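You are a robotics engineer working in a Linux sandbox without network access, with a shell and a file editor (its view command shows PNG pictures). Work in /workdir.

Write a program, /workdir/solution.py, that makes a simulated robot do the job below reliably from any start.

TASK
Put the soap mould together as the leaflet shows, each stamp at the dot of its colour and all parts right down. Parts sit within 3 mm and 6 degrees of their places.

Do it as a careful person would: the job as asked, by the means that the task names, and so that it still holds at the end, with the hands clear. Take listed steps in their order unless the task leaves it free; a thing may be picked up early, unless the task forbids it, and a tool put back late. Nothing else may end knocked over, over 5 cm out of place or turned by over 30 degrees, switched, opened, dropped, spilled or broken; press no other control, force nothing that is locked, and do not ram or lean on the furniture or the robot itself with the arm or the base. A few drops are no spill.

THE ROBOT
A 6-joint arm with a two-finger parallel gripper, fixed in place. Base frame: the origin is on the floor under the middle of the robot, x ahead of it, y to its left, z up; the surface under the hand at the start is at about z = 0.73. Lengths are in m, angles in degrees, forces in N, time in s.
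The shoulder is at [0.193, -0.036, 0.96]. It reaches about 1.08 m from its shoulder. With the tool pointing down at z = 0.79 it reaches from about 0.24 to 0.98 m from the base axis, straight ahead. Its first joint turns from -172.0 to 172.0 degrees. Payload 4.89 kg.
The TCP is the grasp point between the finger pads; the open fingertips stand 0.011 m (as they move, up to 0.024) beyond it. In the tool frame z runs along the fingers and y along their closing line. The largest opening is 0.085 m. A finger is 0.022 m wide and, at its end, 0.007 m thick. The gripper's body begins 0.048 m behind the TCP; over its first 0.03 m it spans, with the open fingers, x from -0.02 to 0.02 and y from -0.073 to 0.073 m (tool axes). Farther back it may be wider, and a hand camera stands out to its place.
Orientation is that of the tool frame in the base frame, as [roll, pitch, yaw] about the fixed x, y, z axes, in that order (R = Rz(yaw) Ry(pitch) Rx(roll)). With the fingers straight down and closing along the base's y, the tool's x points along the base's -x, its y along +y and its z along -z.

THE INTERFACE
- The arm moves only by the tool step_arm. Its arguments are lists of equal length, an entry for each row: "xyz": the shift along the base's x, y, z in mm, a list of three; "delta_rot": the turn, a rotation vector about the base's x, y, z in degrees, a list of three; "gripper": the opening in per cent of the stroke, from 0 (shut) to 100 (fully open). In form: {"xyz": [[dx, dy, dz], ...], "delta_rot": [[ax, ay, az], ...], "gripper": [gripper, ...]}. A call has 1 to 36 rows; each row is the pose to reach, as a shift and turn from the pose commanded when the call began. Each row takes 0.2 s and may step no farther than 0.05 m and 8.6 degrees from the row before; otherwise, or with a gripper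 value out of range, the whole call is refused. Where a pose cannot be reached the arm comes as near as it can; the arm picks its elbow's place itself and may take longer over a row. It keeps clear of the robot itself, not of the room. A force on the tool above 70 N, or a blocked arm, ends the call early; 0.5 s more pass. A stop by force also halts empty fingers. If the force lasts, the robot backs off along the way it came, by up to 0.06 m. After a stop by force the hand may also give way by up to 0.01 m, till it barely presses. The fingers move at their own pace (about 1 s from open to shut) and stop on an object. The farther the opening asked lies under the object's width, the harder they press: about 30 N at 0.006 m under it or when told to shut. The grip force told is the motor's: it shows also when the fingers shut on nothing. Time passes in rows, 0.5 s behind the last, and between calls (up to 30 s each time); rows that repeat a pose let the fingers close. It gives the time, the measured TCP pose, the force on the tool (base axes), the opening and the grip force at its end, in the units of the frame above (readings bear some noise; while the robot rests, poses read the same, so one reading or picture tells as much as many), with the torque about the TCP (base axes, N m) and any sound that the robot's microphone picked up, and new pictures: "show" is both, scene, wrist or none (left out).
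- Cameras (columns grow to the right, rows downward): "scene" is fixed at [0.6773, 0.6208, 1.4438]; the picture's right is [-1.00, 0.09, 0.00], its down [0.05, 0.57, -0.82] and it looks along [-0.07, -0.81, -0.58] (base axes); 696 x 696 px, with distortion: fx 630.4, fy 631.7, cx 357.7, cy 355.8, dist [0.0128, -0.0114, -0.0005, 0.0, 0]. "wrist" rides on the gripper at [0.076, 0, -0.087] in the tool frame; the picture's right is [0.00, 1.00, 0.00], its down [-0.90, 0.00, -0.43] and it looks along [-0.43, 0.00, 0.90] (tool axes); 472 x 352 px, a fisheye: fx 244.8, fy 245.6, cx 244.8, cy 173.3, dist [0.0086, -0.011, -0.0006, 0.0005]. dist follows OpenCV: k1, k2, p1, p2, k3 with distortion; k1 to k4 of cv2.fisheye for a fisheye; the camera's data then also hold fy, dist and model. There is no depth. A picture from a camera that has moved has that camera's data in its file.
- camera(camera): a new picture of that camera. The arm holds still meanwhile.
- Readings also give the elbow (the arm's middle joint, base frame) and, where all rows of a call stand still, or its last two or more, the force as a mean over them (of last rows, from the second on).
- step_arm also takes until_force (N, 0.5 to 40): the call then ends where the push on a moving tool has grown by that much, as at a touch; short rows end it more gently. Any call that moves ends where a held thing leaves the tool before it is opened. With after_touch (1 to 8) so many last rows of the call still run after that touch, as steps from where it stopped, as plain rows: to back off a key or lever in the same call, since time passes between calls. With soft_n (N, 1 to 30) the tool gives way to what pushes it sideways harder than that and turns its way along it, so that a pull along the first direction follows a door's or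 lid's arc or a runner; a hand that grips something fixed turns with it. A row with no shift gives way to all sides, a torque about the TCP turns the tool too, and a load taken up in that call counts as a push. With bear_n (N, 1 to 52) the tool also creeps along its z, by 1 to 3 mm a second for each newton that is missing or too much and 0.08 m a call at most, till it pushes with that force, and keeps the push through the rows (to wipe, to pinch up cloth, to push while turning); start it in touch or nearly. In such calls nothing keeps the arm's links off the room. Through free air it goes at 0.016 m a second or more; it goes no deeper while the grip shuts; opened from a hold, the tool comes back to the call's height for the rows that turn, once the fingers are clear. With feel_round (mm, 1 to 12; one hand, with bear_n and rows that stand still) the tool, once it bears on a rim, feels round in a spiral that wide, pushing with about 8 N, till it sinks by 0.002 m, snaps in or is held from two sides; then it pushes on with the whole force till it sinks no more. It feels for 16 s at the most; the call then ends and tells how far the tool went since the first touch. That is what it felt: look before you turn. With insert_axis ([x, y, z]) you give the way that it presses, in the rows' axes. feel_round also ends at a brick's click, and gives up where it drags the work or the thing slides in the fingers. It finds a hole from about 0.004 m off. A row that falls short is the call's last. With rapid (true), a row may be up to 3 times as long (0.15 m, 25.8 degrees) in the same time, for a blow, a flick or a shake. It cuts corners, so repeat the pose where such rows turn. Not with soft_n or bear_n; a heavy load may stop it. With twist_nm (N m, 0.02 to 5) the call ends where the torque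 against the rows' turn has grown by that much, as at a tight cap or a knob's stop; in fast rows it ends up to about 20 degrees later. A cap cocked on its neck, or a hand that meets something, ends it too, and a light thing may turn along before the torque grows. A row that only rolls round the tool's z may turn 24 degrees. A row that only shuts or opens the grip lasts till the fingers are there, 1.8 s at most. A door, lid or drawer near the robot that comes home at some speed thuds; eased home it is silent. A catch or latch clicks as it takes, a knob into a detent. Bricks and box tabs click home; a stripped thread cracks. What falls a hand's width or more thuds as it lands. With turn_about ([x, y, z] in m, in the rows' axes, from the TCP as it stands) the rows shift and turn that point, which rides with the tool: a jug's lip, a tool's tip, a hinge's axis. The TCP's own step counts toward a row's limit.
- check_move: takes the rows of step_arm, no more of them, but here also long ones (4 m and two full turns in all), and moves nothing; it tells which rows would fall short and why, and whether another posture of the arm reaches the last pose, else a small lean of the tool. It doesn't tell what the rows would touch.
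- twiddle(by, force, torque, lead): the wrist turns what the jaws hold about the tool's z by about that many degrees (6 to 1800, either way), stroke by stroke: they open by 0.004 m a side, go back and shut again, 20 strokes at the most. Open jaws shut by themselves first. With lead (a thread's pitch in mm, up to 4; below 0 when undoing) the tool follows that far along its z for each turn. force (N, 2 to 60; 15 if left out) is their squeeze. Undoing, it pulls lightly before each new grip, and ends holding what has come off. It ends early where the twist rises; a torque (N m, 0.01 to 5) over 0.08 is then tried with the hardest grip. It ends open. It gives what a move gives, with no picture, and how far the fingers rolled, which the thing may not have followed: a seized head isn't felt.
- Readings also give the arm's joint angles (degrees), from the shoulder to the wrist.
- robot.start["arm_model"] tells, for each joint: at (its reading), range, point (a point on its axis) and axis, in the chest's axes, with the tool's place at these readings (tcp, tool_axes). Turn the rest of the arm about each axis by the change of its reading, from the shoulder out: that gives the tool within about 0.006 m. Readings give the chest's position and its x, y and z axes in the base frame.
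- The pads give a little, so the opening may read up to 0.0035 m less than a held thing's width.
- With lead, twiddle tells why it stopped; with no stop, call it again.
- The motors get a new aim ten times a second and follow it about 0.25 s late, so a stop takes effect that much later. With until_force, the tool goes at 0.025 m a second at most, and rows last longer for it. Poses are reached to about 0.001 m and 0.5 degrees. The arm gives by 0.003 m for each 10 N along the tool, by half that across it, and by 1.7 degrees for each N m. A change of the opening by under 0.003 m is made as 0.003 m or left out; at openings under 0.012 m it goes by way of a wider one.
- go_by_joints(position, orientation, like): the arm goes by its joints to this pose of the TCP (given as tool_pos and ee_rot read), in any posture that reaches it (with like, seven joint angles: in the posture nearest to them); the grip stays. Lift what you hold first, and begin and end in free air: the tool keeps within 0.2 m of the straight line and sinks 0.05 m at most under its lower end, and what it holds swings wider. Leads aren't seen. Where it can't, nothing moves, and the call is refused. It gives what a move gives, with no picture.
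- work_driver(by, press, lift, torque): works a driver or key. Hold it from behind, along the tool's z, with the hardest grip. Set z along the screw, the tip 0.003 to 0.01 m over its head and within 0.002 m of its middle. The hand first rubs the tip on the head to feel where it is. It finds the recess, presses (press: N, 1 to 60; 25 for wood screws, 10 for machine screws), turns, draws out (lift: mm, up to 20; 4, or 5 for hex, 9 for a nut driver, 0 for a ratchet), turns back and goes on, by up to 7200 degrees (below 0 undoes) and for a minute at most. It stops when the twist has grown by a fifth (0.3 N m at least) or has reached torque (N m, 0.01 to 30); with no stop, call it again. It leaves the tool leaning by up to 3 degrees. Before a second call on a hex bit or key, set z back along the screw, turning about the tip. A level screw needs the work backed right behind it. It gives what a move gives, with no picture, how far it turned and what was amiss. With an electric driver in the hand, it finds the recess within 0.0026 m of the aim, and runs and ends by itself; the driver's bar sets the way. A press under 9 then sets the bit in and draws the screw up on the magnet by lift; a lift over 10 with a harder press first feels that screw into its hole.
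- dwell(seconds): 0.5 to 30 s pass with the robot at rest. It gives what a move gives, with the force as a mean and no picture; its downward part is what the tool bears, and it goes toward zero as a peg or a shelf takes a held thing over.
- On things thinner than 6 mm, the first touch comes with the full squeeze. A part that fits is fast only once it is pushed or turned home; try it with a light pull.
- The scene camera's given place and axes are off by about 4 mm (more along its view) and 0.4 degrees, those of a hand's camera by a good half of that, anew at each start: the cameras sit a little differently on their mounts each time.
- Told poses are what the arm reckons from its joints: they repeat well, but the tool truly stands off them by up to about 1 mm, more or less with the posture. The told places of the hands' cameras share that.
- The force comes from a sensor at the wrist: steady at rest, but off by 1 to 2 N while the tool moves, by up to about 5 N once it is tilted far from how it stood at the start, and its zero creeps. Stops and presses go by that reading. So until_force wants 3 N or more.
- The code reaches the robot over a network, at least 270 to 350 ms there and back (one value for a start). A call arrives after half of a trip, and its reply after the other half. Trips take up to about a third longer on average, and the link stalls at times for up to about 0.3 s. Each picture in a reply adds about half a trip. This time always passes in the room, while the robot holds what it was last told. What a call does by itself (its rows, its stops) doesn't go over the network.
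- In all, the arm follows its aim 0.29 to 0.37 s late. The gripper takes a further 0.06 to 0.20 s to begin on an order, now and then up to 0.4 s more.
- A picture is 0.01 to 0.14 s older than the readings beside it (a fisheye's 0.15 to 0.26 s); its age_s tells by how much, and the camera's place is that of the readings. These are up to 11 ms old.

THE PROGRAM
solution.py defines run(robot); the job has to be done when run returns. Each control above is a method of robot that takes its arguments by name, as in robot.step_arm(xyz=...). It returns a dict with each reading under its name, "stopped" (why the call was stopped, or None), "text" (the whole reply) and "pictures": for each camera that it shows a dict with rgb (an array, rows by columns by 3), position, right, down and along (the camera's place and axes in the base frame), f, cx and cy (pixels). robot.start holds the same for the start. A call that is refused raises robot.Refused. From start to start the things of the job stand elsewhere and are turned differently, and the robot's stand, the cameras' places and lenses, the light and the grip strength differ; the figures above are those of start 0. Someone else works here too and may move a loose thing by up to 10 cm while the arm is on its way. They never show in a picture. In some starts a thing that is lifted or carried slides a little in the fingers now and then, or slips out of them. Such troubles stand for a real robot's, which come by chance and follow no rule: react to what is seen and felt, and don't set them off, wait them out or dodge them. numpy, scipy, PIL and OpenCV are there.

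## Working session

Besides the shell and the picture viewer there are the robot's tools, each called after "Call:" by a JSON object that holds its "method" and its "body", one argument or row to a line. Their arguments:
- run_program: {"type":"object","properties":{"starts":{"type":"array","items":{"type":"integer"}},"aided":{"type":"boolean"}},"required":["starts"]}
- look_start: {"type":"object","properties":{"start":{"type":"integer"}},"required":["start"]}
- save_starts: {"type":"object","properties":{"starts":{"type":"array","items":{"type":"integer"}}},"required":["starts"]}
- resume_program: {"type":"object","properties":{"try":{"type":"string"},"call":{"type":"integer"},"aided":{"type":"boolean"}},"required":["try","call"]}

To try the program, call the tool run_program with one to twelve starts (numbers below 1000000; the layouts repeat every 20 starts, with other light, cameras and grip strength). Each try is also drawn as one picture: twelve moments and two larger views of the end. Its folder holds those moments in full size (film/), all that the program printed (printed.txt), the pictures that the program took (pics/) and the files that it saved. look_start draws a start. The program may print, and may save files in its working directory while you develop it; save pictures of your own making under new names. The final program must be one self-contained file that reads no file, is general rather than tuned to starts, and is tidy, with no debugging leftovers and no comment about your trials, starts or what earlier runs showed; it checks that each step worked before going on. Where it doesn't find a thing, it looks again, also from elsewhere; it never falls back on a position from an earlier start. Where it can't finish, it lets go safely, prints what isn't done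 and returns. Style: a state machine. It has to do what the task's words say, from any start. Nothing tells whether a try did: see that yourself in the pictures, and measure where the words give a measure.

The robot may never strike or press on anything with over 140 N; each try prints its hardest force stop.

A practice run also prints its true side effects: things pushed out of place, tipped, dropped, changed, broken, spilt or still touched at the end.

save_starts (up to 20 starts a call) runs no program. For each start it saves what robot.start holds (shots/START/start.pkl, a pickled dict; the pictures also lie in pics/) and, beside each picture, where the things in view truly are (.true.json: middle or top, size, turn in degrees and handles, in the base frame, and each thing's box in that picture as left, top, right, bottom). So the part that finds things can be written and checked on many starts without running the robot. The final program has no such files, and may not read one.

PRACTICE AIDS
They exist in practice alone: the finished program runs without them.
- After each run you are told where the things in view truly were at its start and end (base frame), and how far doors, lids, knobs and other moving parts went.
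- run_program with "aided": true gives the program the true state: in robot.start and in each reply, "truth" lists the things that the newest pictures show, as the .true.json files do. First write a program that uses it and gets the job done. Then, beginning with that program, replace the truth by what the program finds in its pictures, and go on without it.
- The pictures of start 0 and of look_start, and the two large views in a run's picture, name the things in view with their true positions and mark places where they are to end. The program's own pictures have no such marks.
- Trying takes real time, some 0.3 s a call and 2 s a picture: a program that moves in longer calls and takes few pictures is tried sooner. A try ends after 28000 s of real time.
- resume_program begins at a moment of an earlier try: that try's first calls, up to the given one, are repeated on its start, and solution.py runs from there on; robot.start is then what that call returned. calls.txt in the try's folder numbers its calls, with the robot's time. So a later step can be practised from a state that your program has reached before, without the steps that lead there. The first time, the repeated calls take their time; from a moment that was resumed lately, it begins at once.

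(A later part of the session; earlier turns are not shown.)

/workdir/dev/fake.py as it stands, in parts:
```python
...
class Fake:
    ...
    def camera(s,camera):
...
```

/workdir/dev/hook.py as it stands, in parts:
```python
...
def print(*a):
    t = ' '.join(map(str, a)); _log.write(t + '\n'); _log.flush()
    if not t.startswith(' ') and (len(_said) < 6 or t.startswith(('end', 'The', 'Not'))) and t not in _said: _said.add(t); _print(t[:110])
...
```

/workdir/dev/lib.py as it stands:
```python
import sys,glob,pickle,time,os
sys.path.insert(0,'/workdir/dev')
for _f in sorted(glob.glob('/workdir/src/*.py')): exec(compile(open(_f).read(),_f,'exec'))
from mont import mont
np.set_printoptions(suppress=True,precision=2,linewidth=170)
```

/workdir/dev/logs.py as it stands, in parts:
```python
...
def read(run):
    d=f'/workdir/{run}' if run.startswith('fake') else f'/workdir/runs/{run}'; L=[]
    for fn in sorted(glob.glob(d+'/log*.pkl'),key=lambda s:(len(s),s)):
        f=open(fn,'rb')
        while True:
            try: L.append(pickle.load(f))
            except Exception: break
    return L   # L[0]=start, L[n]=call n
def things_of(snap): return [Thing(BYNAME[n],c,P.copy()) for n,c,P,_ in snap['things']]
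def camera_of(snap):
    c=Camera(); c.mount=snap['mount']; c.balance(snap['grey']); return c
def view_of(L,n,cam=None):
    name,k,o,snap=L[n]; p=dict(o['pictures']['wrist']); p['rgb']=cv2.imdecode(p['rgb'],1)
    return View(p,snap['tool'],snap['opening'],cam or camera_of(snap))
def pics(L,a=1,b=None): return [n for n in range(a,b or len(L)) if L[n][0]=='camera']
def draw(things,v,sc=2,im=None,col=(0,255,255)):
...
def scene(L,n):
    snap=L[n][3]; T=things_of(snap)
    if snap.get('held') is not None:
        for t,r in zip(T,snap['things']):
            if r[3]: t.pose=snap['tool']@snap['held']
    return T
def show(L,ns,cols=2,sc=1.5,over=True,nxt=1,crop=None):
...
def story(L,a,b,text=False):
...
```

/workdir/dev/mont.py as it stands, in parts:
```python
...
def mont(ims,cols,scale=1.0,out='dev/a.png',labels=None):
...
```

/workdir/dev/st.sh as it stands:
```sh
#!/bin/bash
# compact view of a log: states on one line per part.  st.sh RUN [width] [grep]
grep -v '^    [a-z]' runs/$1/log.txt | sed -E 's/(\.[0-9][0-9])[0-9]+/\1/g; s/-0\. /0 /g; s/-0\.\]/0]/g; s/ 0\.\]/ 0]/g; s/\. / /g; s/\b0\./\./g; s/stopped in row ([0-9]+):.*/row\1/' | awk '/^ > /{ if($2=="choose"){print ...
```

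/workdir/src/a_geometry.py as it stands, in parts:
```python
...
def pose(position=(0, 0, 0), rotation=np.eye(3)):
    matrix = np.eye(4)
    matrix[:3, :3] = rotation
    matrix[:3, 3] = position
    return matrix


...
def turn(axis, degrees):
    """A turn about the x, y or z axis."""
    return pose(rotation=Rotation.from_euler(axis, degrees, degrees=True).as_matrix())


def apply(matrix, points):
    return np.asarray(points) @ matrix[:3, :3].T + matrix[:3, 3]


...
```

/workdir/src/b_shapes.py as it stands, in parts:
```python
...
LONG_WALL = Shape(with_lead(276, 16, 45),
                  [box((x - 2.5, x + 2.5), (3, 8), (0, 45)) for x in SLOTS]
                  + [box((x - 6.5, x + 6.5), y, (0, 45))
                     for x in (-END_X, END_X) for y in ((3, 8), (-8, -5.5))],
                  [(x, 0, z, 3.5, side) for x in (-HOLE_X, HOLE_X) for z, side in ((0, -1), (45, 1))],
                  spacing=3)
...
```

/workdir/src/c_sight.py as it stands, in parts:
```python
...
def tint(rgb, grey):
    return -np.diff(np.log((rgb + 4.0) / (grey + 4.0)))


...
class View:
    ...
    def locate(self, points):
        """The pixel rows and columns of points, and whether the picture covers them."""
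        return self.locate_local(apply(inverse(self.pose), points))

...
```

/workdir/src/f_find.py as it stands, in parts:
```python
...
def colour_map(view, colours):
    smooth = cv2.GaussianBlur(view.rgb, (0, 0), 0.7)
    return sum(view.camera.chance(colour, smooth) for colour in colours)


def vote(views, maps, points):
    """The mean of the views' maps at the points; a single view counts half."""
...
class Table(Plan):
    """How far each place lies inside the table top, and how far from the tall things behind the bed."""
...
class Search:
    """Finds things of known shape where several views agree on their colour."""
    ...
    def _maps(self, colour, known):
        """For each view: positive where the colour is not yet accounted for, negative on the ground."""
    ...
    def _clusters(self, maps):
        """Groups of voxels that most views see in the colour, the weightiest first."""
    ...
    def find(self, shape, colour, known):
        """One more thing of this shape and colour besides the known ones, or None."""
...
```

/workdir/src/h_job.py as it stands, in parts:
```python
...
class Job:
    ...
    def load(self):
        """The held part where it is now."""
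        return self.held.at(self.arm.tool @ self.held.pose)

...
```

```bash
cd /workdir && grep -h slipped runs/01[45]_*/log.txt | sed 's/.*: the//' | sort | uniq -c; dev/st.sh 015_start38 1500 | tail -4 | head -c 3500; echo ----; dev/st.sh 015_start39 1500 | tail -8 | head -c 5000
```

```text
      1  divider slipped out of the fingers
      2  green stamp slipped out of the fingers
      2  long wall slipped out of the fingers
      2  pink stamp slipped out of the fingers
      1  purple stamp slipped out of the fingers
      2  short wall slipped out of the fingers
      2  yellow stamp slipped out of the fingers
      1  yoke slipped out of the fingers
[choo 639] costs [2.6 2.9][insp 639]yoke  inspect .62 [898 -152 757.] [0 0 1.] plan 2.6 seat lean [0 0] [pick 643] near [.61 1] near [.48 1] grip 12.0 12.0 [-.9 .1 .6 -.1 -.3 .2][lift 650][carr 652] held .62 [0 0 -2.6 0 -3.4 0] h .54[line 654] HELD .7 [0 0 8.2 0 -4.8 0] h .52 bed .71 [-.3 -.4 .1] held .59 [-.1 0 1.8 0 5.9 0] h .54 bed .67 [.1 .1 0][inse 658] HELD .64 [0 -.1 .2 0 1.7 0] h .48 bed .65 [0 -.1 0] in 16.6 [.4 -.8 -.4] in -3.6 [-.5 .1 .2][veri 665] bed .66 [-.1 .1 0] sits .61 [.03 0 .22] rival .69 [.54 -.76 .61] col .95
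[choo 671] costs [2.9][insp 671]yoke  inspect .54 [788 -169 751.] [-.05 -.14 .99] plan 2.9 seat lean [9 0] [pick 675] near [.52 .99] near [.41 1] grip 12.0 12.0 [0 -1 -.2 -1 .2 0][lift 682][carr 684] held .64 [-.2 .1 1.3 0 .4 0] h .57[line 686] held .68 [0 0 -.6 0 -1.1 0] h .64 bed .64 [-.2 .7 -.1] held .59 [.1 0 0 0 -.4 0] h .56 bed .64 [.2 -.2 0][inse 690] in -.4 [-.5 .2 .3][veri 694] bed .63 [0 .1 0] sits .67 [.35 0 .08] rival .79 [.5 -1.04 .03] col .96
[choo 700][fina 700] bed .63 [-.1 -.4 0] seat short wall None .15 The mould is put together. end calls 709 pics 255 t 1542 cpu 147 loose 0 setbacks 2 MB 309

----
[choo 810] costs [10.][insp 810]yoke  inspect .56 [232 -596 776.] [0 1 0] plan 9.6 TABLE lean [45 45.] [pick 814] route [226.4 -646.6 899.8] [271.42 -633.02 815.75] 10 12.11 85 83 [] [71 72 73] [-81 43 64 84 106 87 -75 59 50 69 112 156.] pick: no free way[reco 815][surv 815] bed .76 [-.2 -.2 0] seat short wall None .19 found 2 17
[choo 840] costs [9.9][insp 840]yoke  POOR .45 inspect .4 [232 -595 777.] [0 1 0] plan 10.6 TABLE lean [45 45.] [pick 848] route [204.3 -517.1 924.7] [271.62 -635.11 816.57] 10 14.09 83 81 [] [68 69 70] [-88 7 130 166 91 121 -76 60 48 67 111 158.] pick: no free way[reco 849][surv 849] bed .77 [0 .2 0] found 2 17
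[choo 874] costs [9.6][insp 874]yoke  POOR .48 inspect .39 [232 -595 777.] [0 1 0] plan 10.4 TABLE lean [45 45.] [pick 882] route [202.6 -517.8 925.6] [270.12 -633.79 826.28] 10 13.44 82 81 [] [68 69 70] [-89 7 130 166 91 120 -76 59 48 67 111 -22.] pick: no free way[reco 883][surv 883] bed .76 [-.1 0 0] found 2 17
[choo 908] costs [9.6][insp 908]yoke  inspect .57 [233 -596 777.] [0 1 0] plan 9.7 TABLE lean [45 45.] [pick 912] route [233.7 -639.2 907.5] [272.29 -635.47 807.4] 10 12.80 96 93 [] [81 82 83] [-92 27 93 120 76 -31 -76 60 49 68 111 157.] pick: no free way[reco 913][surv 913] bed .77 [0 -.1 0] seat short wall None .23 found 2 17
[choo 938] costs [10.3][insp 938]yoke  inspect .5 [232 -596 777.] [0 1 0] plan 9.9 TABLE lean [45 45.] [pick 942] route [196.5 -628 901.3] [270.05 -634.57 825.86] 10 13.44 84 83 [] [67 68 69] [-90 41 66 79 90 120 -76 59 48 66 111 158.] pick: no free way[reco 943][surv 943] bed .79 [.1 0 .1] found 2 17
[choo 968] costs [10.3][insp 968]yoke  inspect .53 [232 -596 776.] [0 1 0] plan 9.5 TABLE lean [45 45.] [pick 972] route [239.7 -595.6 913.1] [270.3 -634.5 825.13] 10 13.44 83 82 [] [70 71 72] [-85 19 118 164 92 5 -76 59 48 67 111 157.] pick: no free way[reco 973][surv 973] bed .78 [-.1 .1 0] found 2 17
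[choo 998] costs [10.1][insp 998]yoke  inspect .55 [232 -596 778.] [0 1 0] plan 9.9 TABLE lean [45 45.] [pick 1002] route [282.4 -648.4 887.7] [271.84 -635.43 808.05] 10 12.77 86 83 [] [71 72 73] [-73 39 78 108 117 19 -76 60 49 68 111 158.] pick: no free way[give 1003] Not done: yoke end calls 1004 pics 390 t 2293 cpu 296 loose 1 setbacks 14 MB 254
```

```bash
cd /workdir && dev/st.sh 015_start38 1500 | tail -5 | head -1;  dev/st.sh 015_start39 1800 | grep yoke | head -4; cat > /tmp/a.py <<'E'
exec(open('dev/logs.py').read())
L=read('015_start38')
ns=pics(L,630,640)+pics(L,700,708)[:3]
show(L,ns,cols=3,sc=1.35,over=False)
E
python3 /tmp/a.py
```

```text
[choo 600] costs [.2][insp 600]divider  inspect .72 [523 -629 769.] [0 0 1.] plan .2 seat lean [0 0] [pick 604] near [.63 .95] near [.67 .97] grip 4.0 4.1 [-.1 -.2 -.1 -.3 0 .1][lift 611][carr 613] HELD .54 [0 0 8.8 0 -10.9 0] h .36[line 615] held .68 [-1.7 0 8.8 0 .2 0] h .65 bed .62 [.4 0 0] held .73 [-1.1 0 5.8 0 5.1 0] h .68 bed .64 [-.1 .2 -.1][inse 619] held .7 [-1.1 0 5.8 0 5 0] h .64 bed .66 [-.2 -.1 0] in 24.9 [.4 -.1 .3] held .66 [-1.2 0 5.9 0 10.9 0] h .6 bed .71 [0 .1 0] in 24.6 [-.3 .2 -.2] held .66 [-1.6 0 8.7 0 5.1 0] h .6 bed .55 [.2 -.9 .3] in 24.2 [0 .6 -.2] held .68 [-.7 0 3.9 0 10.9 0] h .59 bed .53 [-.1 .9 -.2] in 23.7 [-.4 -1.3 .3][veri 633] bed .7 [.1 .1 -.1] sits .38 [.51 0 .1] rival .43 [.58 5.01 .23] col .61
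[choo 533] costs [2.7 22.8][insp 533]yoke  inspect .69 [824 -96 758.] [0 0 1.] plan 2.7 seat lean [0 0] [pick 537] near [.63 1] near [.63 .99] grip 12.0 12.0 [-.3 .4 .2 -.2 0 -.2][lift 545][carr 547] held .71 [0 0 .1 0 -.4 0] h .69[line 549] HELD .81 [-.2 .1 3.2 0 3.2 0] h .69 bed .8 [.1 -.1 0] HELD .83 [-.1 0 -2.6 0 -3.2 0] h .68 bed .81 [.1 .3 0][inse 553] in -.1 [.5 -.1 -.1][veri 557] bed .81 [-.2 -.3 0] sits .75 [.14 0 .2] rival .76 [.36 -.19 .26] col .92
[choo 563] costs [22.8][insp 563]yoke  inspect .68 [1014 -239 736.] [-1 0 0] plan 21.8 TABLE lean [45 45.] [pick 567] near [.76 .99] near [.77 .99] grip 10.0 9.9 [.2 .4 .7 -.1 -.1 -.1][lift 576][carr 578] h .87[set_ 581] h .87 down .1[insp 586]yoke  POOR .49 inspect .54 [232 -596 777.] [0 -1 0] plan 9.9 TABLE lean [45 45.] [pick 596] route [201.8 -552.9 937.3] [270.07 -634.3 816.33] 10 12.12 82 80 [] [67 68 69] [-89 10 125 163 90 61 -76 60 49 67 111 158.] pick: no free way[reco 597][surv 597] bed .76 [-.2 -.1 -.1] found 2 17
[choo 622] costs [9.3][insp 622]yoke  POOR .5 inspect .55 [232 -596 777.] [0 1 0] plan 9.0 TABLE lean [45 45.] [pick 630] route [257.1 -564 945.2] [270.39 -634.45 816.81] 10 12.07 91 89 [] [77 78 79] [-82 13 119 160 94 -23 -76 60 49 67 111 158.] pick: no free way[reco 631][surv 631] bed .76 [0 .1 .1] found 2 17
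[choo 656] costs [9.4][insp 656]yoke  POOR .27 inspect .26 [232 -596 777.] [0 1 0] plan 9.3 TABLE lean [45 45.] [pick 664] route [214 -637.4 949.2] [271.3 -636.04 816.93] 10 14.01 80 78 [] [63 64 65] [-88 42 58 71 90 152 -76 60 48 67 111 158.] pick: no free way[reco 665][surv 665] bed .77 [0 0 -.1] found 2 17
```

View /workdir/dev/a.png

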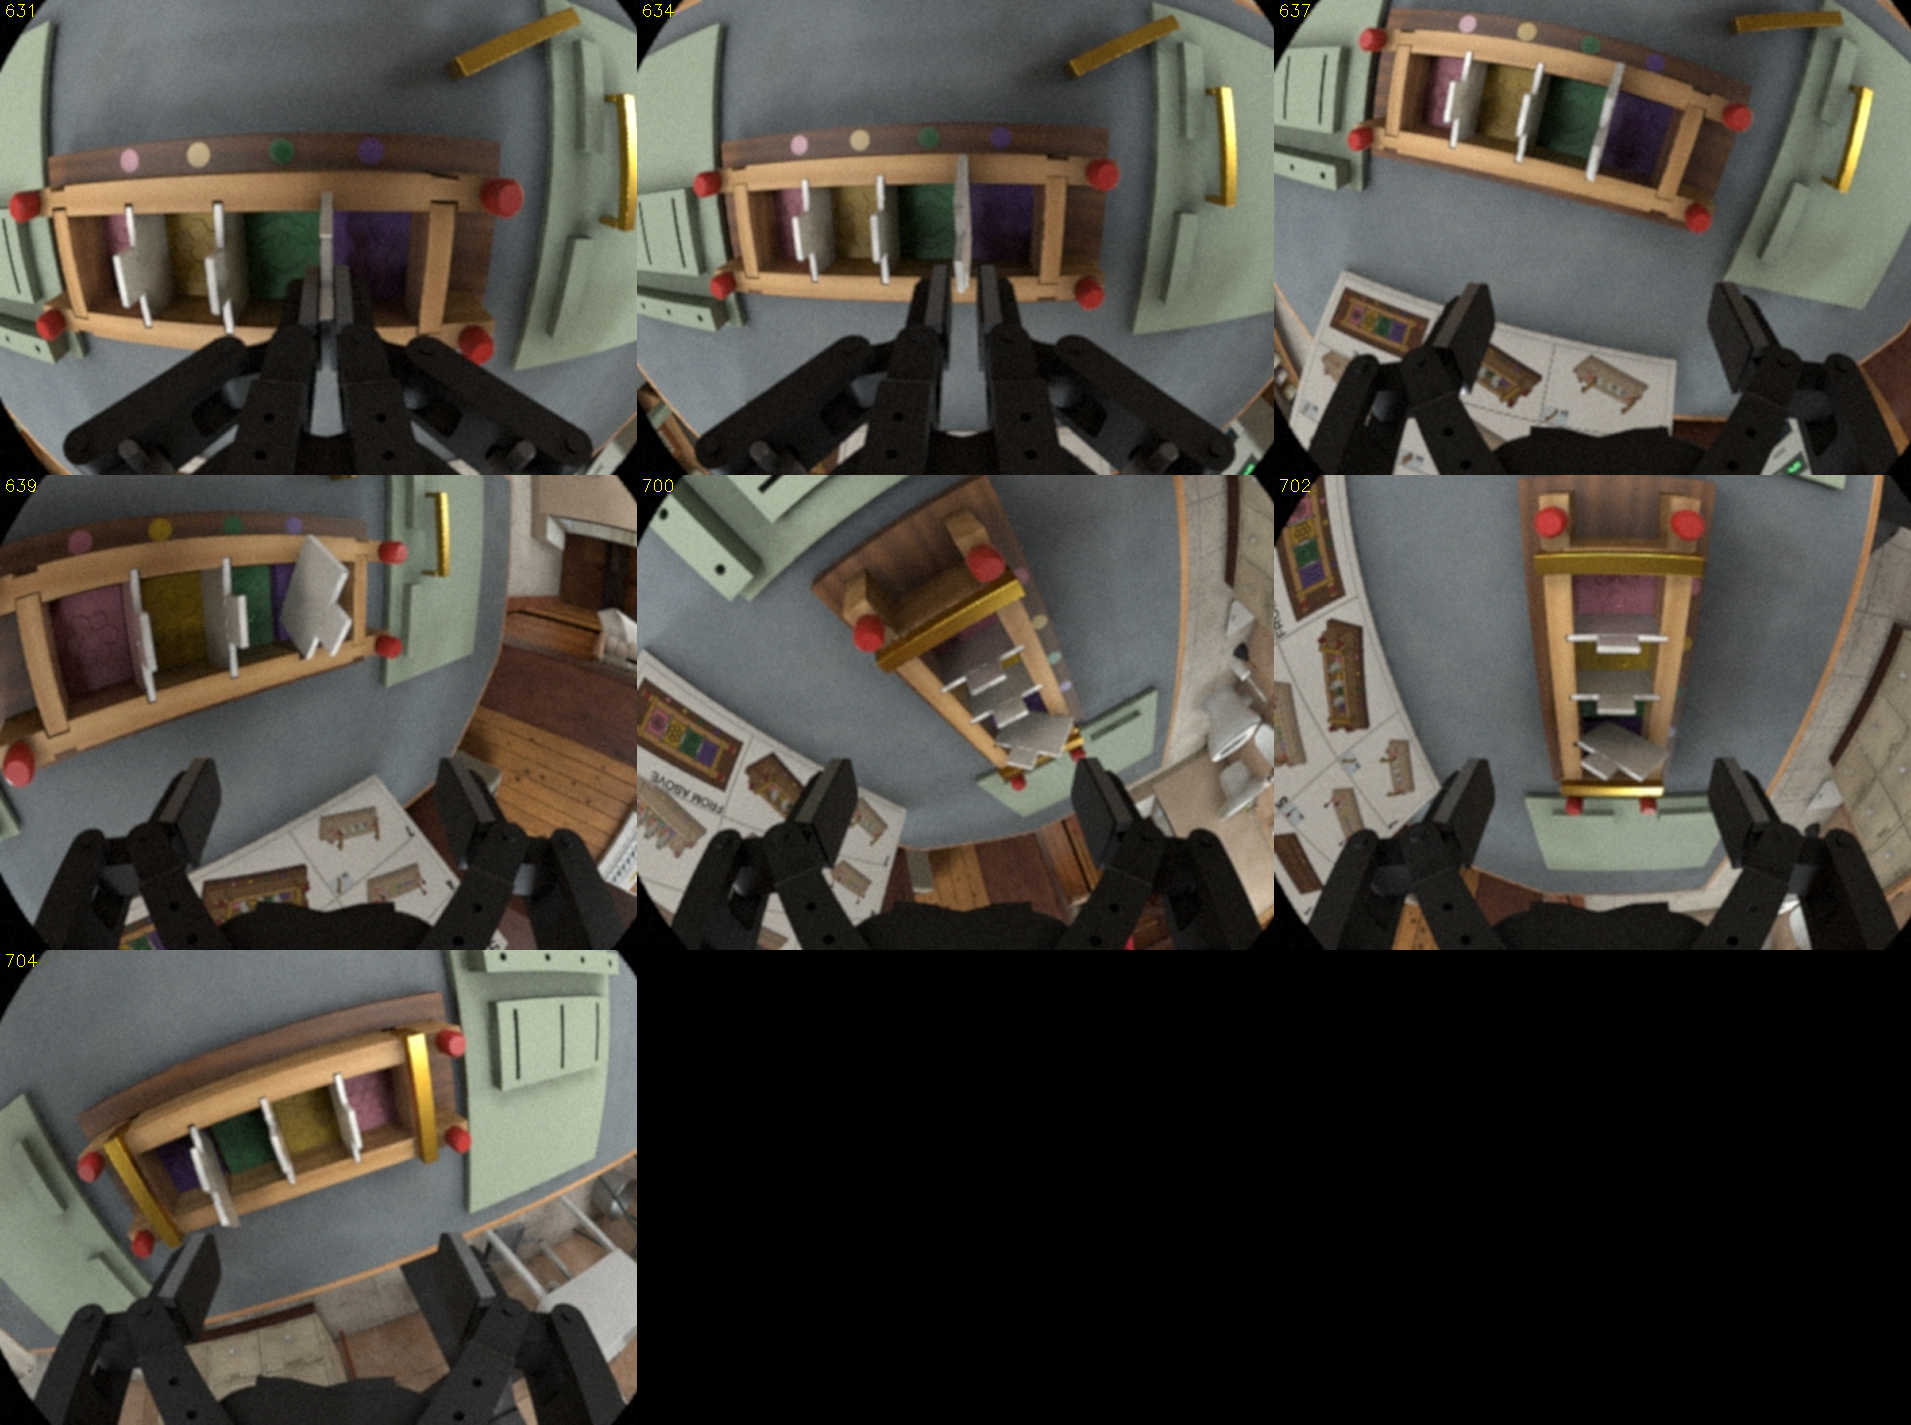

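```bash
cd /workdir && dev/st.sh 015_start46 600 | tail -12 | head -6; dev/st.sh 015_start33 500 | sed -n '1p;6,9p'; grep -n "long wall" runs/015_start33/log.txt | head -12 | cut -c1-200; grep -h "drawing back" -B3 runs/015_*/log.txt | cut -c1-150; cat > /tmp/a.py <<'E'
exec(open('dev/logs.py').read())
L=read('015_start35'); story(L,414,419,True)
L=read('015_start37'); story(L,254,259,True)
E
python3 /tmp/a.py
```

```text
[choo 370] costs [99][insp 370]long w inspect .61 [1050 10 745.] [-.03 .99 -.13] inspect: no way to take the long wall[reco 378][surv 379] bed .82 [-.1 0 0] found 2 17
[choo 403] costs [99][insp 403]long w inspect .6 [1050 10 745.] [-.03 .99 -.13] inspect: no way to take the long wall[reco 411][surv 412] bed .82 [.1 .1 0] found 2 17
[choo 436] costs [99][insp 436]long w inspect .56 [1050 10 745.] [-.03 .99 -.13] inspect: no way to take the long wall[reco 444][surv 445] bed .8 [.1 -.1 .1] found 2 17
[choo 469] costs [99][insp 469]long w inspect .55 [1050 10 745.] [-.03 .99 -.13] inspect: no way to take the long wall[reco 477][surv 478] bed .81 [-.1 .1 0] found 2 17
[choo 502] costs [99][insp 502]long w inspect .57 [1050 10 745.] [-.03 .99 -.13] inspect: no way to take the long wall[reco 510][surv 511] bed .79 [0 0 .1] found 2 17
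[choo 535] costs [99][insp 535]long w inspect .56 [1050 10 745.] [-.03 .99 -.13] inspect: no way to take the long wall[reco 543][surv 544] bed .81 [-.1 0 0] found 2 17
[find 0] bed .74[cali 2] cal [.68 .58 .71] 1.0 [1.24 -.78 1.82] [117 113 107.][surv 8] bed .67 [.5 0 .1] found 2 16
[choo 166] costs [.5][insp 166]long w inspect .79 [912 -17 764.] [0 0 1.] plan .5 seat lean [0 0] [pick 170] near [.85 .96] near [.53 .87] grip 16.0 16.0 [.5 .3 -.4 -.2 .1 -.4][lift 176][carr 178] held .8 [.1 0 1.9 0 1.8 .1] h .75[line 181] h .87 bed .81 [1 -.6 0] h .89 bed .84 [-.1 -.1 0][inse 185] h .83 bed .82 [.2 0 0] in 2.6 [.5 0 .1] HELD .83 [0 0 -2 0 -2.1 -.1] h .63 bed .81 [-.3 .1 0] in 6.5 [.8 .4 0] HELD .89 [0 0 .6 0 -.8 0] h .77 bed .81 [.1 -.2 0] in 1.9 [0 .5 0] h .86 bed .83 [.2 0 0
[choo 206] choose: no long wall is in sight[reco 206][surv 206] bed .76 [.1 .1 -.1] found 2 16
[choo 231] choose: no long wall is in sight[reco 231][surv 231] bed .76 [-.2 .3 .1] found 2 16
[choo 255] choose: no long wall is in sight[reco 255][surv 255] bed .82 [0 0 -.1] found 2 16
7:    long wall wood 4835 0.53 credit 0.66 fresh 0.62 [912.77 -17.8  765.03] [-0.  0.  1.] 5
8:    long wall wood 4835 0.48 credit 0.66 fresh 0.62 [912.8  -17.81 765.02] [-0.01  0.    1.  ] 5
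142: > inspect call 166 pic 61 t 345 cpu 26 long wall
145: > pick call 170 pic 63 t 355 cpu 26 long wall
149: > lift call 176 pic 65 t 369 cpu 27 long wall
150: > carry call 178 pic 65 t 373 cpu 27 long wall
153: > line_up call 181 pic 66 t 381 cpu 27 long wall
158: > insert call 185 pic 68 t 386 cpu 27 long wall
173: > verify call 199 pic 72 t 426 cpu 28 long wall
177:choose: no long wall is in sight
183:choose: no long wall is in sight
189:choose: no long wall is in sight
   held 0.8 [ 0.3  0.  -0.2  0.   0.3  0. ]
   h 0.75
   down -0.1
set_down: stopped while drawing back (out of reach)
--
   h 0.09
   bed 0.82 [ 0.1 -0.2 -0. ]
   in 1.7 [ 2.4  0.5 -0.2]
insert: stopped while drawing back (out of reach)
414 set_ 4 [  0.6  -0.6 -13.6] {'until_force': 5.0} -> [  0.9  -1.1 -13.7] F [0.3, 1.8, -1.9] op 40.0 
415 set_ 10 [  0.   0. -10.] {'until_force': 5.0} -> [-0.2  0.1 -6.1] F [0.8, 1.8, -1.0] op 40.0 stopped in row 10: the force on the tool changed by as much as was asked; the commanded pose now lies on the row's line, as far along as the tool got
416 set_ 2 [0. 0. 0.]  -> [0. 0. 0.] F [0.7, 1.8, -1.6] op 56.1  mean force: [0.56, 1.9, -1.57]
417 set_ 4 [-38.6  -6.   22.3]  -> [-27.   -4.1  15. ] F [0.5, 1.6, -2.0] op 56.1  out of reach, approached as far as the arm can: row 4 (row 4: the arm would meet the robot's body; short by 0.013 m and 0.0 degrees)
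418 reco 3 [-0.  -0.  59.2]  -> [ 0.   0.1 59.9] F [0.2, 2.1, -2.3] op 56.1 
254 inse 2 [0. 0. 0.]  -> [ 0.4  0.1 -0.2] F [0.6, 0.2, 1.0] op 60.1  mean force: [0.74, 0.36, 0.78]
255 inse 4 [-10.5  -7.6  43.1]  -> [-13.2  -9.   37.7] F [0.6, -0.1, 0.3] op 60.1 
256 reco 2 [ 0.  -0.  38.5]  -> [-0.1  0.2 39.1] F [0.4, 0.0, -0.1] op 60.1 
```

```bash
cd /workdir && cat > /tmp/a.py <<'E'
exec(open('dev/logs.py').read())
import sys,re
for run in sys.argv[1:]:
    L=read(run)
    for n in range(1,len(L)-1):
        t=L[n][2].get('text','')
        if 'out of reach' in t:
            o=L[n][2]; print(run,n,L[n][3]['state'],np.round(np.array(o['tool_pos'])*1000),o['joint angles'] if 'joint angles' in o else [k for k in o],re.findall(r'\((row.*)\)',t))
E
python3 /tmp/a.py 015_start{31,32,33,35,37} & python3 /tmp/a.py 015_start{38,39,43,46,49}; wait;  cat > /tmp/b.py <<'E'
exec(open('dev/logs.py').read())
L=read('015_start46'); A=pics(L,370,378)[:2]
ims=[draw(scene(L,378),view_of(L,n),1.35) for n in A]
L=read('015_start33'); 
tt=np.array([1032,51,738.])
ns=[n for n in pics(L,207,231) if view_of(L,n).locate(tt[None])[2][0]]
print(ns,[round(np.linalg.norm(view_of(L,n).pose[:3,3]-tt)) for n in ns])
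ims+=[draw(scene(L,231),view_of(L,n),1.35) for n in ns[:4]]
mont(ims,3,labels=A+ns[:4])
E
python3 /tmp/b.py
```

```text
015_start35 417 set_down [ 563. -193.  788.] [-58.6, 48.7, 0.0, 139.6, 222.2, 36.7, 129.8] ["row 4: the arm would meet the robot's body; short by 0.013 m and 0.0 degrees"]
[209, 213, 219] [361, 471, 618]
```

View /workdir/dev/a.png

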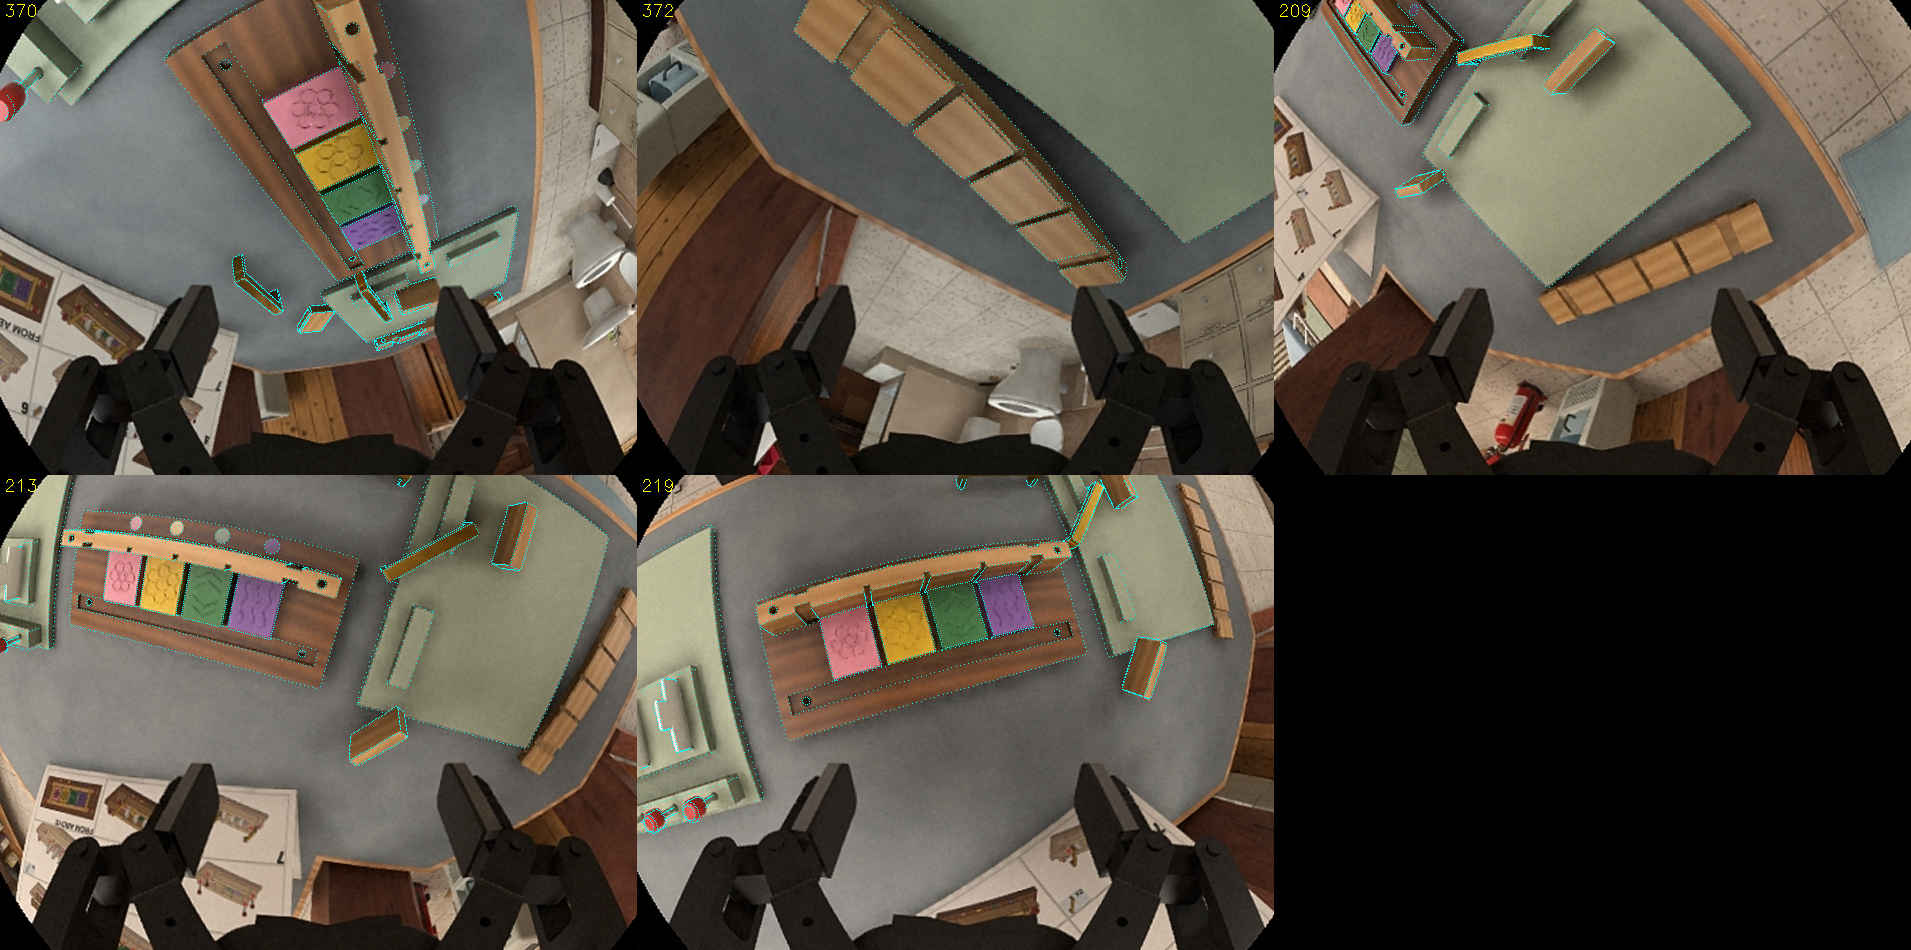

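```bash
cd /workdir && cat dev/restore.py | head -40; cat dev/t_plan.py; cat > /tmp/b.py <<'E'
exec(open('dev/logs.py').read())
DEBUG=True
L=read('015_start33'); tb=Table.__new__(Table); tb.__dict__=pickle.load(open('runs/015_start33/table.pkl','rb'))
V=[view_of(L,n) for n in pics(L,207,232)]; T=things_of(L[232][3])
t=[t for t in L[209][2]['truth'] if 'long' in t['name']]; print(t)
P=np.array(t[-1]['centre'])*1000; print(tb.read(tb.inside,P+np.outer(np.linspace(-138,138,7),turn('z',t[-1]['yaw'])[:3,0])))
s=Search(V,tb,np.random.default_rng(0)); maps=s._maps('wood',T)
for c in s._clusters(maps): print(len(c),c.mean(0))
print(s.find(LONG_WALL,'wood',T))
ims=[np.ascontiguousarray(np.repeat(np.uint8(np.clip(m*127+128,0,255))[...,None],3,2)) for m in maps[:6]]
mont(ims,3)
E
python3 /tmp/b.py
```

```text
import pickle, time, traceback
DEBUG = True
np.set_printoptions(suppress=True, precision=2, linewidth=170)
BYNAME = {k.name: s for s, k in KINDS.items()}
def read_log(run):
    import glob; L = []
    for fn in sorted(glob.glob(f'/workdir/runs/{run}/log*.pkl'), key=lambda s: (len(s), s)):
        f = open(fn, 'rb')
        while True:
            try: L.append(pickle.load(f))
            except Exception: break
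    return L
def restore(robot, run, call):
    L = read_log(run); snap = L[call + 1][3]
    class R:
        start = L[0]; Refused = robot.Refused
        def step_arm(s, **k): s.last = robot.step_arm(**k); return s.last
        def camera(s, **k): s.pic = robot.camera(**k); return s.pic
    job = Job(R()); job.arm._read([c for c in L[1:call + 1] if c[0] == 'step_arm'][-1][2])
    job.arm.jaws = [c for c in L[1:call + 1] if c[0] == 'step_arm'][-1][1]['gripper'][-1] * .85
    job.camera.mount = snap['mount']; job.camera.balance(snap['grey'])
    job.table = Table.__new__(Table); job.table.__dict__ = pickle.load(open(f'/workdir/runs/{run}/table.pkl', 'rb')); job.frame = job.table.frame
    T = [Thing(BYNAME[n], c, P) for n, c, P, _ in snap['things']]; job.bed = T[0]
    k = min(i for i, t in enumerate(T) if t.colour == 'board')
    job.boards = [t for t in T if t.colour == 'board']; job.loose = [t for t in T[k:] if t.colour != 'board']
    last = [t for t in L[-2][3]['things'] if t[0] == 'stamp']
    B = L[-2][3]['things'][0][2]
    job.seats = leaflet([t[1] for t in sorted(last, key=lambda t: (inverse(B) @ t[2])[0, 3])])
    for t in T[1:k]: min((s for s in job.seats if t.is_a(s.shape, s.colour)), key=lambda s: s.misfit(t, job.bed)[0]).part = t
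    job.part = next((t for t, r in zip(T, snap['things']) if r[3]), None)
    if snap['held'] is not None: job.held = job.part.at(snap['held'])
    return job
exec(open('/workdir/dev/data.py').read())
import json
def world(s):
    st=pickle.load(open(f'/workdir/shots/{s}/start.pkl','rb')); model=Kinematics(st)
    T=json.load(open(glob.glob(f'/workdir/shots/{s}/pics/*scene*.true.json')[0]))['things']; things=[]
    for t in T:
        n=t['name']; c=np.array(t['centre'])*1000
        if 'board' in n or 'tray' in n:
            sh=STAMP_BOARD if c[1]+c[0]<350 else WALL_BOARD
            things.append(Thing(sh,'board',shift(c[0],c[1],730)@turn('z',t['yaw']))); continue
        try: k=kind_of(n)
        except Exception: continue
        sh,col=SH[k]; R=np.eye(4)
        if t['tilt']>40: R=turn('x',t['tilt']*SIGN.get(s,1)) if k=='long' else turn('y',90)
        things.append(Thing(sh,col or n.split()[0],shift(*c)@turn('z',t['yaw'])@R@shift(*-sh.centre)))
        if k!='bed':
            g=lowest(things[-1].pose[None],sh.solids)[0]-730
            if g<0: things[-1].pose=moved(things[-1].pose,-UP*g)
    bed=things[0]; frame=max((bed.pose@h for h in HALF_TURNS),key=lambda p:p[:2,1]@p[:2,3])
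    tb=Table.__new__(Table); Plan.__init__(tb,frame,1800,1200,6); L=apply(inverse(shift(*frame[:3,3])@turn('z',-135+(180 if frame[0,0]>0 else 0))),tb.points)
    tall=L[...,1]>200; top=(abs(L[...,0])<580)&(L[...,1]>-225)
    tb.inside=ndimage.distance_transform_edt(top&~tall)*6; tb.room=ndimage.distance_transform_edt(~tall)*6
    return model,tb,bed,things
SIGN={}
def staged(s,shape):
    model,tb,bed,things=world(s); seats=leaflet(STAMP_COLOURS); step=min(x.step for x in seats if x.shape is shape)
    done=[x for x in seats if x.step<step]; gone={x.shape for x in done}
    things=[t for t in things if t.shape not in gone]+[Thing(x.shape,x.colour,bed.pose@x.place) for x in done]
    return model,tb,bed,things,[x for x in seats if x.step==step]
def lean(P): return round(np.degrees(np.arccos(np.clip(-P[2,2],-1,1))))
def test(s,shape,whim=0):
    model,tb,bed,things,seats=staged(s,shape)
    for p in [t for t in things if t.shape is shape]:
        t0=time.time(); pl=Planner(Space(model,tb,[t for t in things if t is not p]),bed,seats,whim,np.random.default_rng(0)); m=pl.first_move(p)
        if m and m.cost<5: continue
        print(s,p.name,p.centre.round(),'up',p.pose[2,:3].round(1),*(['NONE takes',[len(g.costs) for g in pl.takes(p)]] if not m else [round(m.cost,1),'seat' if m.seat else 'TABLE',lean(p.pose@m.grasp),lean(m.target@m.grasp),'grasp at',m.grasp[:3,3].round(),'w',m.width,'slant',m.slant,'to',m.target[2,:3].round()]),'%.1fs'%(time.time()-t0))
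if __name__=='__main__':
    for s in map(int,sys.argv[1:]):
        for sh in (LONG_WALL,SHORT_WALL,YOKE): test(s,sh)
[{'name': 'long mould wall', 'centre': [1.032, 0.051, 0.738], 'size': [0.276, 0.016, 0.045], 'yaw': 122.0, 'tilt': 90, 'foot_top_z': [0.73, 0.746]}, {'name': 'long mould wall', 'centre': [0.69, -0.278, 0.769], 'size': [0.276, 0.016, 0.045], 'yaw': -137.0, 'tilt': 0, 'foot_top_z': [0.747, 0.792]}]
[210.   204.79 204.   204.   198.36 204.   201.25]
209 [1079.15  -51.91  740.89]
26 [ 713.26 -100.51  754.23]
19 [ 728.89 -328.    763.32]
None
```

View /workdir/dev/a.png

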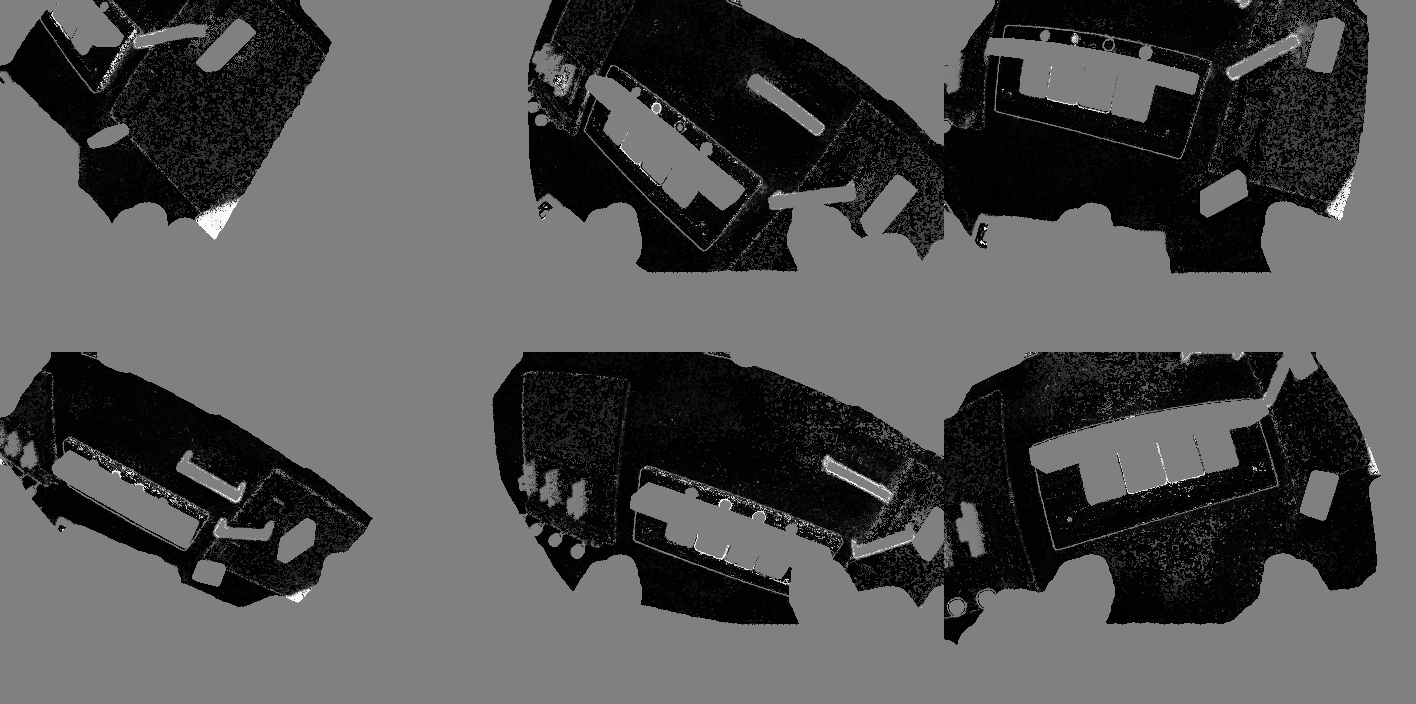

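```bash
cd /workdir && cat > /tmp/b.py <<'E'
exec(open('dev/logs.py').read())
import sys
ims=[]
for r in (31,33,35,38,39,46):
    run=f'015_start{r}'; f=open(f'runs/{run}/log0.pkl','rb'); L=[pickle.load(f) for _ in range(40)]
    tb=Table.__new__(Table); tb.__dict__=pickle.load(open(f'runs/{run}/table.pkl','rb'))
    cam=camera_of(L[39][3]); V=[view_of(L,n,cam) for n in pics(L,9,33)]
    tot=0;cnt=0
    for v in V:
        rr,cc,seen=v.locate(tb.points); w=seen/np.linalg.norm(tb.points-v.pose[:3,3],axis=-1)**4; tot=tot+v.rgb[rr,cc]*w[...,None]; cnt=cnt+w
    im=np.uint8(tot/np.maximum(cnt,1e-20)[...,None]); n=sum(v.locate(tb.points)[2]*1 for v in V)
    im=cv2.resize(im,None,fx=2,fy=2,interpolation=cv2.INTER_NEAREST)
    for m,c in ((tb.inside>0,(255,0,0)),(n>=2,(0,255,255))):
        cs,_=cv2.findContours(cv2.resize(np.uint8(m),None,fx=2,fy=2,interpolation=cv2.INTER_NEAREST),cv2.RETR_LIST,cv2.CHAIN_APPROX_NONE); cv2.drawContours(im,cs,-1,c,1)
    ims.append(np.ascontiguousarray(im.transpose(1,0,2)[::-1]))
mont(ims,3)
E
python3 /tmp/b.py
```

```text
(no output)
```

View /workdir/dev/a.png

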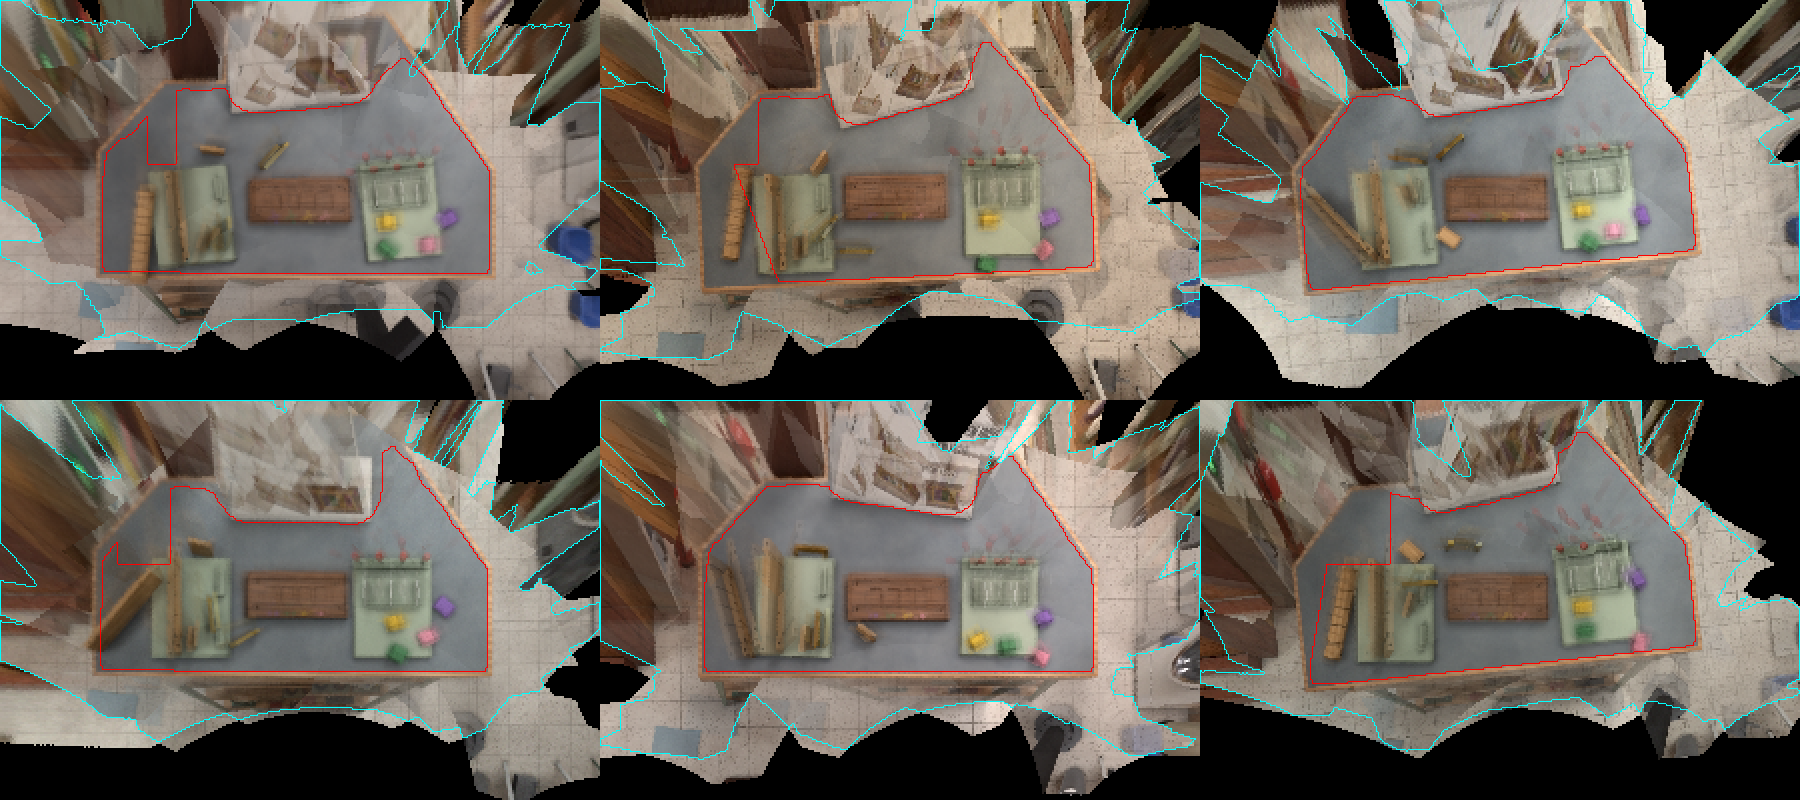

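```bash
cd /workdir && cat > dev/t_table.py <<'E'
exec(open('dev/logs.py').read())
import sys,os
def first(run):
    f=open(f'runs/{run}/log0.pkl','rb'); L=[pickle.load(f) for _ in range(42)]
    fr=pickle.load(open(f'runs/{run}/table.pkl','rb'))['frame']
    a=min(n for n in range(1,41) if L[n][3]['state']=='survey'); cam=camera_of(L[40][3])
    return L,fr,[view_of(L,n,cam) for n in pics(L,a,41) if L[n][3]['state']=='survey']
def ortho(V,tb):
    tot=0;cnt=0
    for v in V:
        rr,cc,seen=v.locate(tb.points); w=seen/np.linalg.norm(tb.points-v.pose[:3,3],axis=-1)**4; tot=tot+v.rgb[rr,cc]*w[...,None]; cnt=cnt+w
    return np.uint8(tot/np.maximum(cnt,1e-20)[...,None])
E
cat > /tmp/b.py <<'E'
exec(open('dev/t_table.py').read())
ims=[]
for r in (31,33,38,46):
    L,fr,V=first(f'015_start{r}'); tb=Table(fr,V)
    share=vote(V,[colour_map(v,("table","board")) for v in V],tb.points); o=ortho(V,tb); t=tint(np.float32(cv2.blur(o,(3,3))),V[0].camera.grey)
    for im in (np.repeat(np.uint8(share*255)[...,None],3,2),np.uint8(np.clip(np.dstack([t[...,0],t[...,1],0*t[...,0]])*1000+128,0,255))):
        ims.append(np.ascontiguousarray(cv2.resize(im,None,fx=1.5,fy=1.5).transpose(1,0,2)[::-1]))
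    for p in ((-540,50,0),(-480,150,0),(540,50,0),(0,-150,0)): print(r,p,tb.read(t,apply(fr,p)).round(3),tb.read(o,apply(fr,p)),tb.read(share,apply(fr,p)).round(2))
mont(ims,4)
E
python3 /tmp/b.py
```

```text
31 (-540, 50, 0) [ 0.02 -0.01] [86 86 87] 0.75
31 (-480, 150, 0) [0.04 0.03] [87 85 84] 0.67
31 (540, 50, 0) [ 0.   -0.01] [128 130 133] 0.99
31 (0, -150, 0) [-0. -0.] [110 113 114] 0.98
33 (-540, 50, 0) [ 0. -0.] [79 76 73] 0.96
33 (-480, 150, 0) [0.02 0.02] [92 88 81] 0.78
33 (540, 50, 0) [-0.01 -0.01] [155 151 145] 0.99
33 (0, -150, 0) [ 0.   -0.01] [113 110 104] 0.89
38 (-540, 50, 0) [0.1  0.08] [86 79 73] 0.28
38 (-480, 150, 0) [0.02 0.03] [89 88 86] 0.48
38 (540, 50, 0) [-0.01 -0.02] [130 137 139] 0.98
38 (0, -150, 0) [-0.01 -0.01] [102 107 110] 0.97
46 (-540, 50, 0) [0.01 0.01] [76 79 78] 0.61
46 (-480, 150, 0) [0.03 0.03] [84 85 83] 0.49
46 (540, 50, 0) [ 0.01 -0.  ] [126 131 130] 0.81
46 (0, -150, 0) [-0. -0.] [102 106 106] 0.95
```

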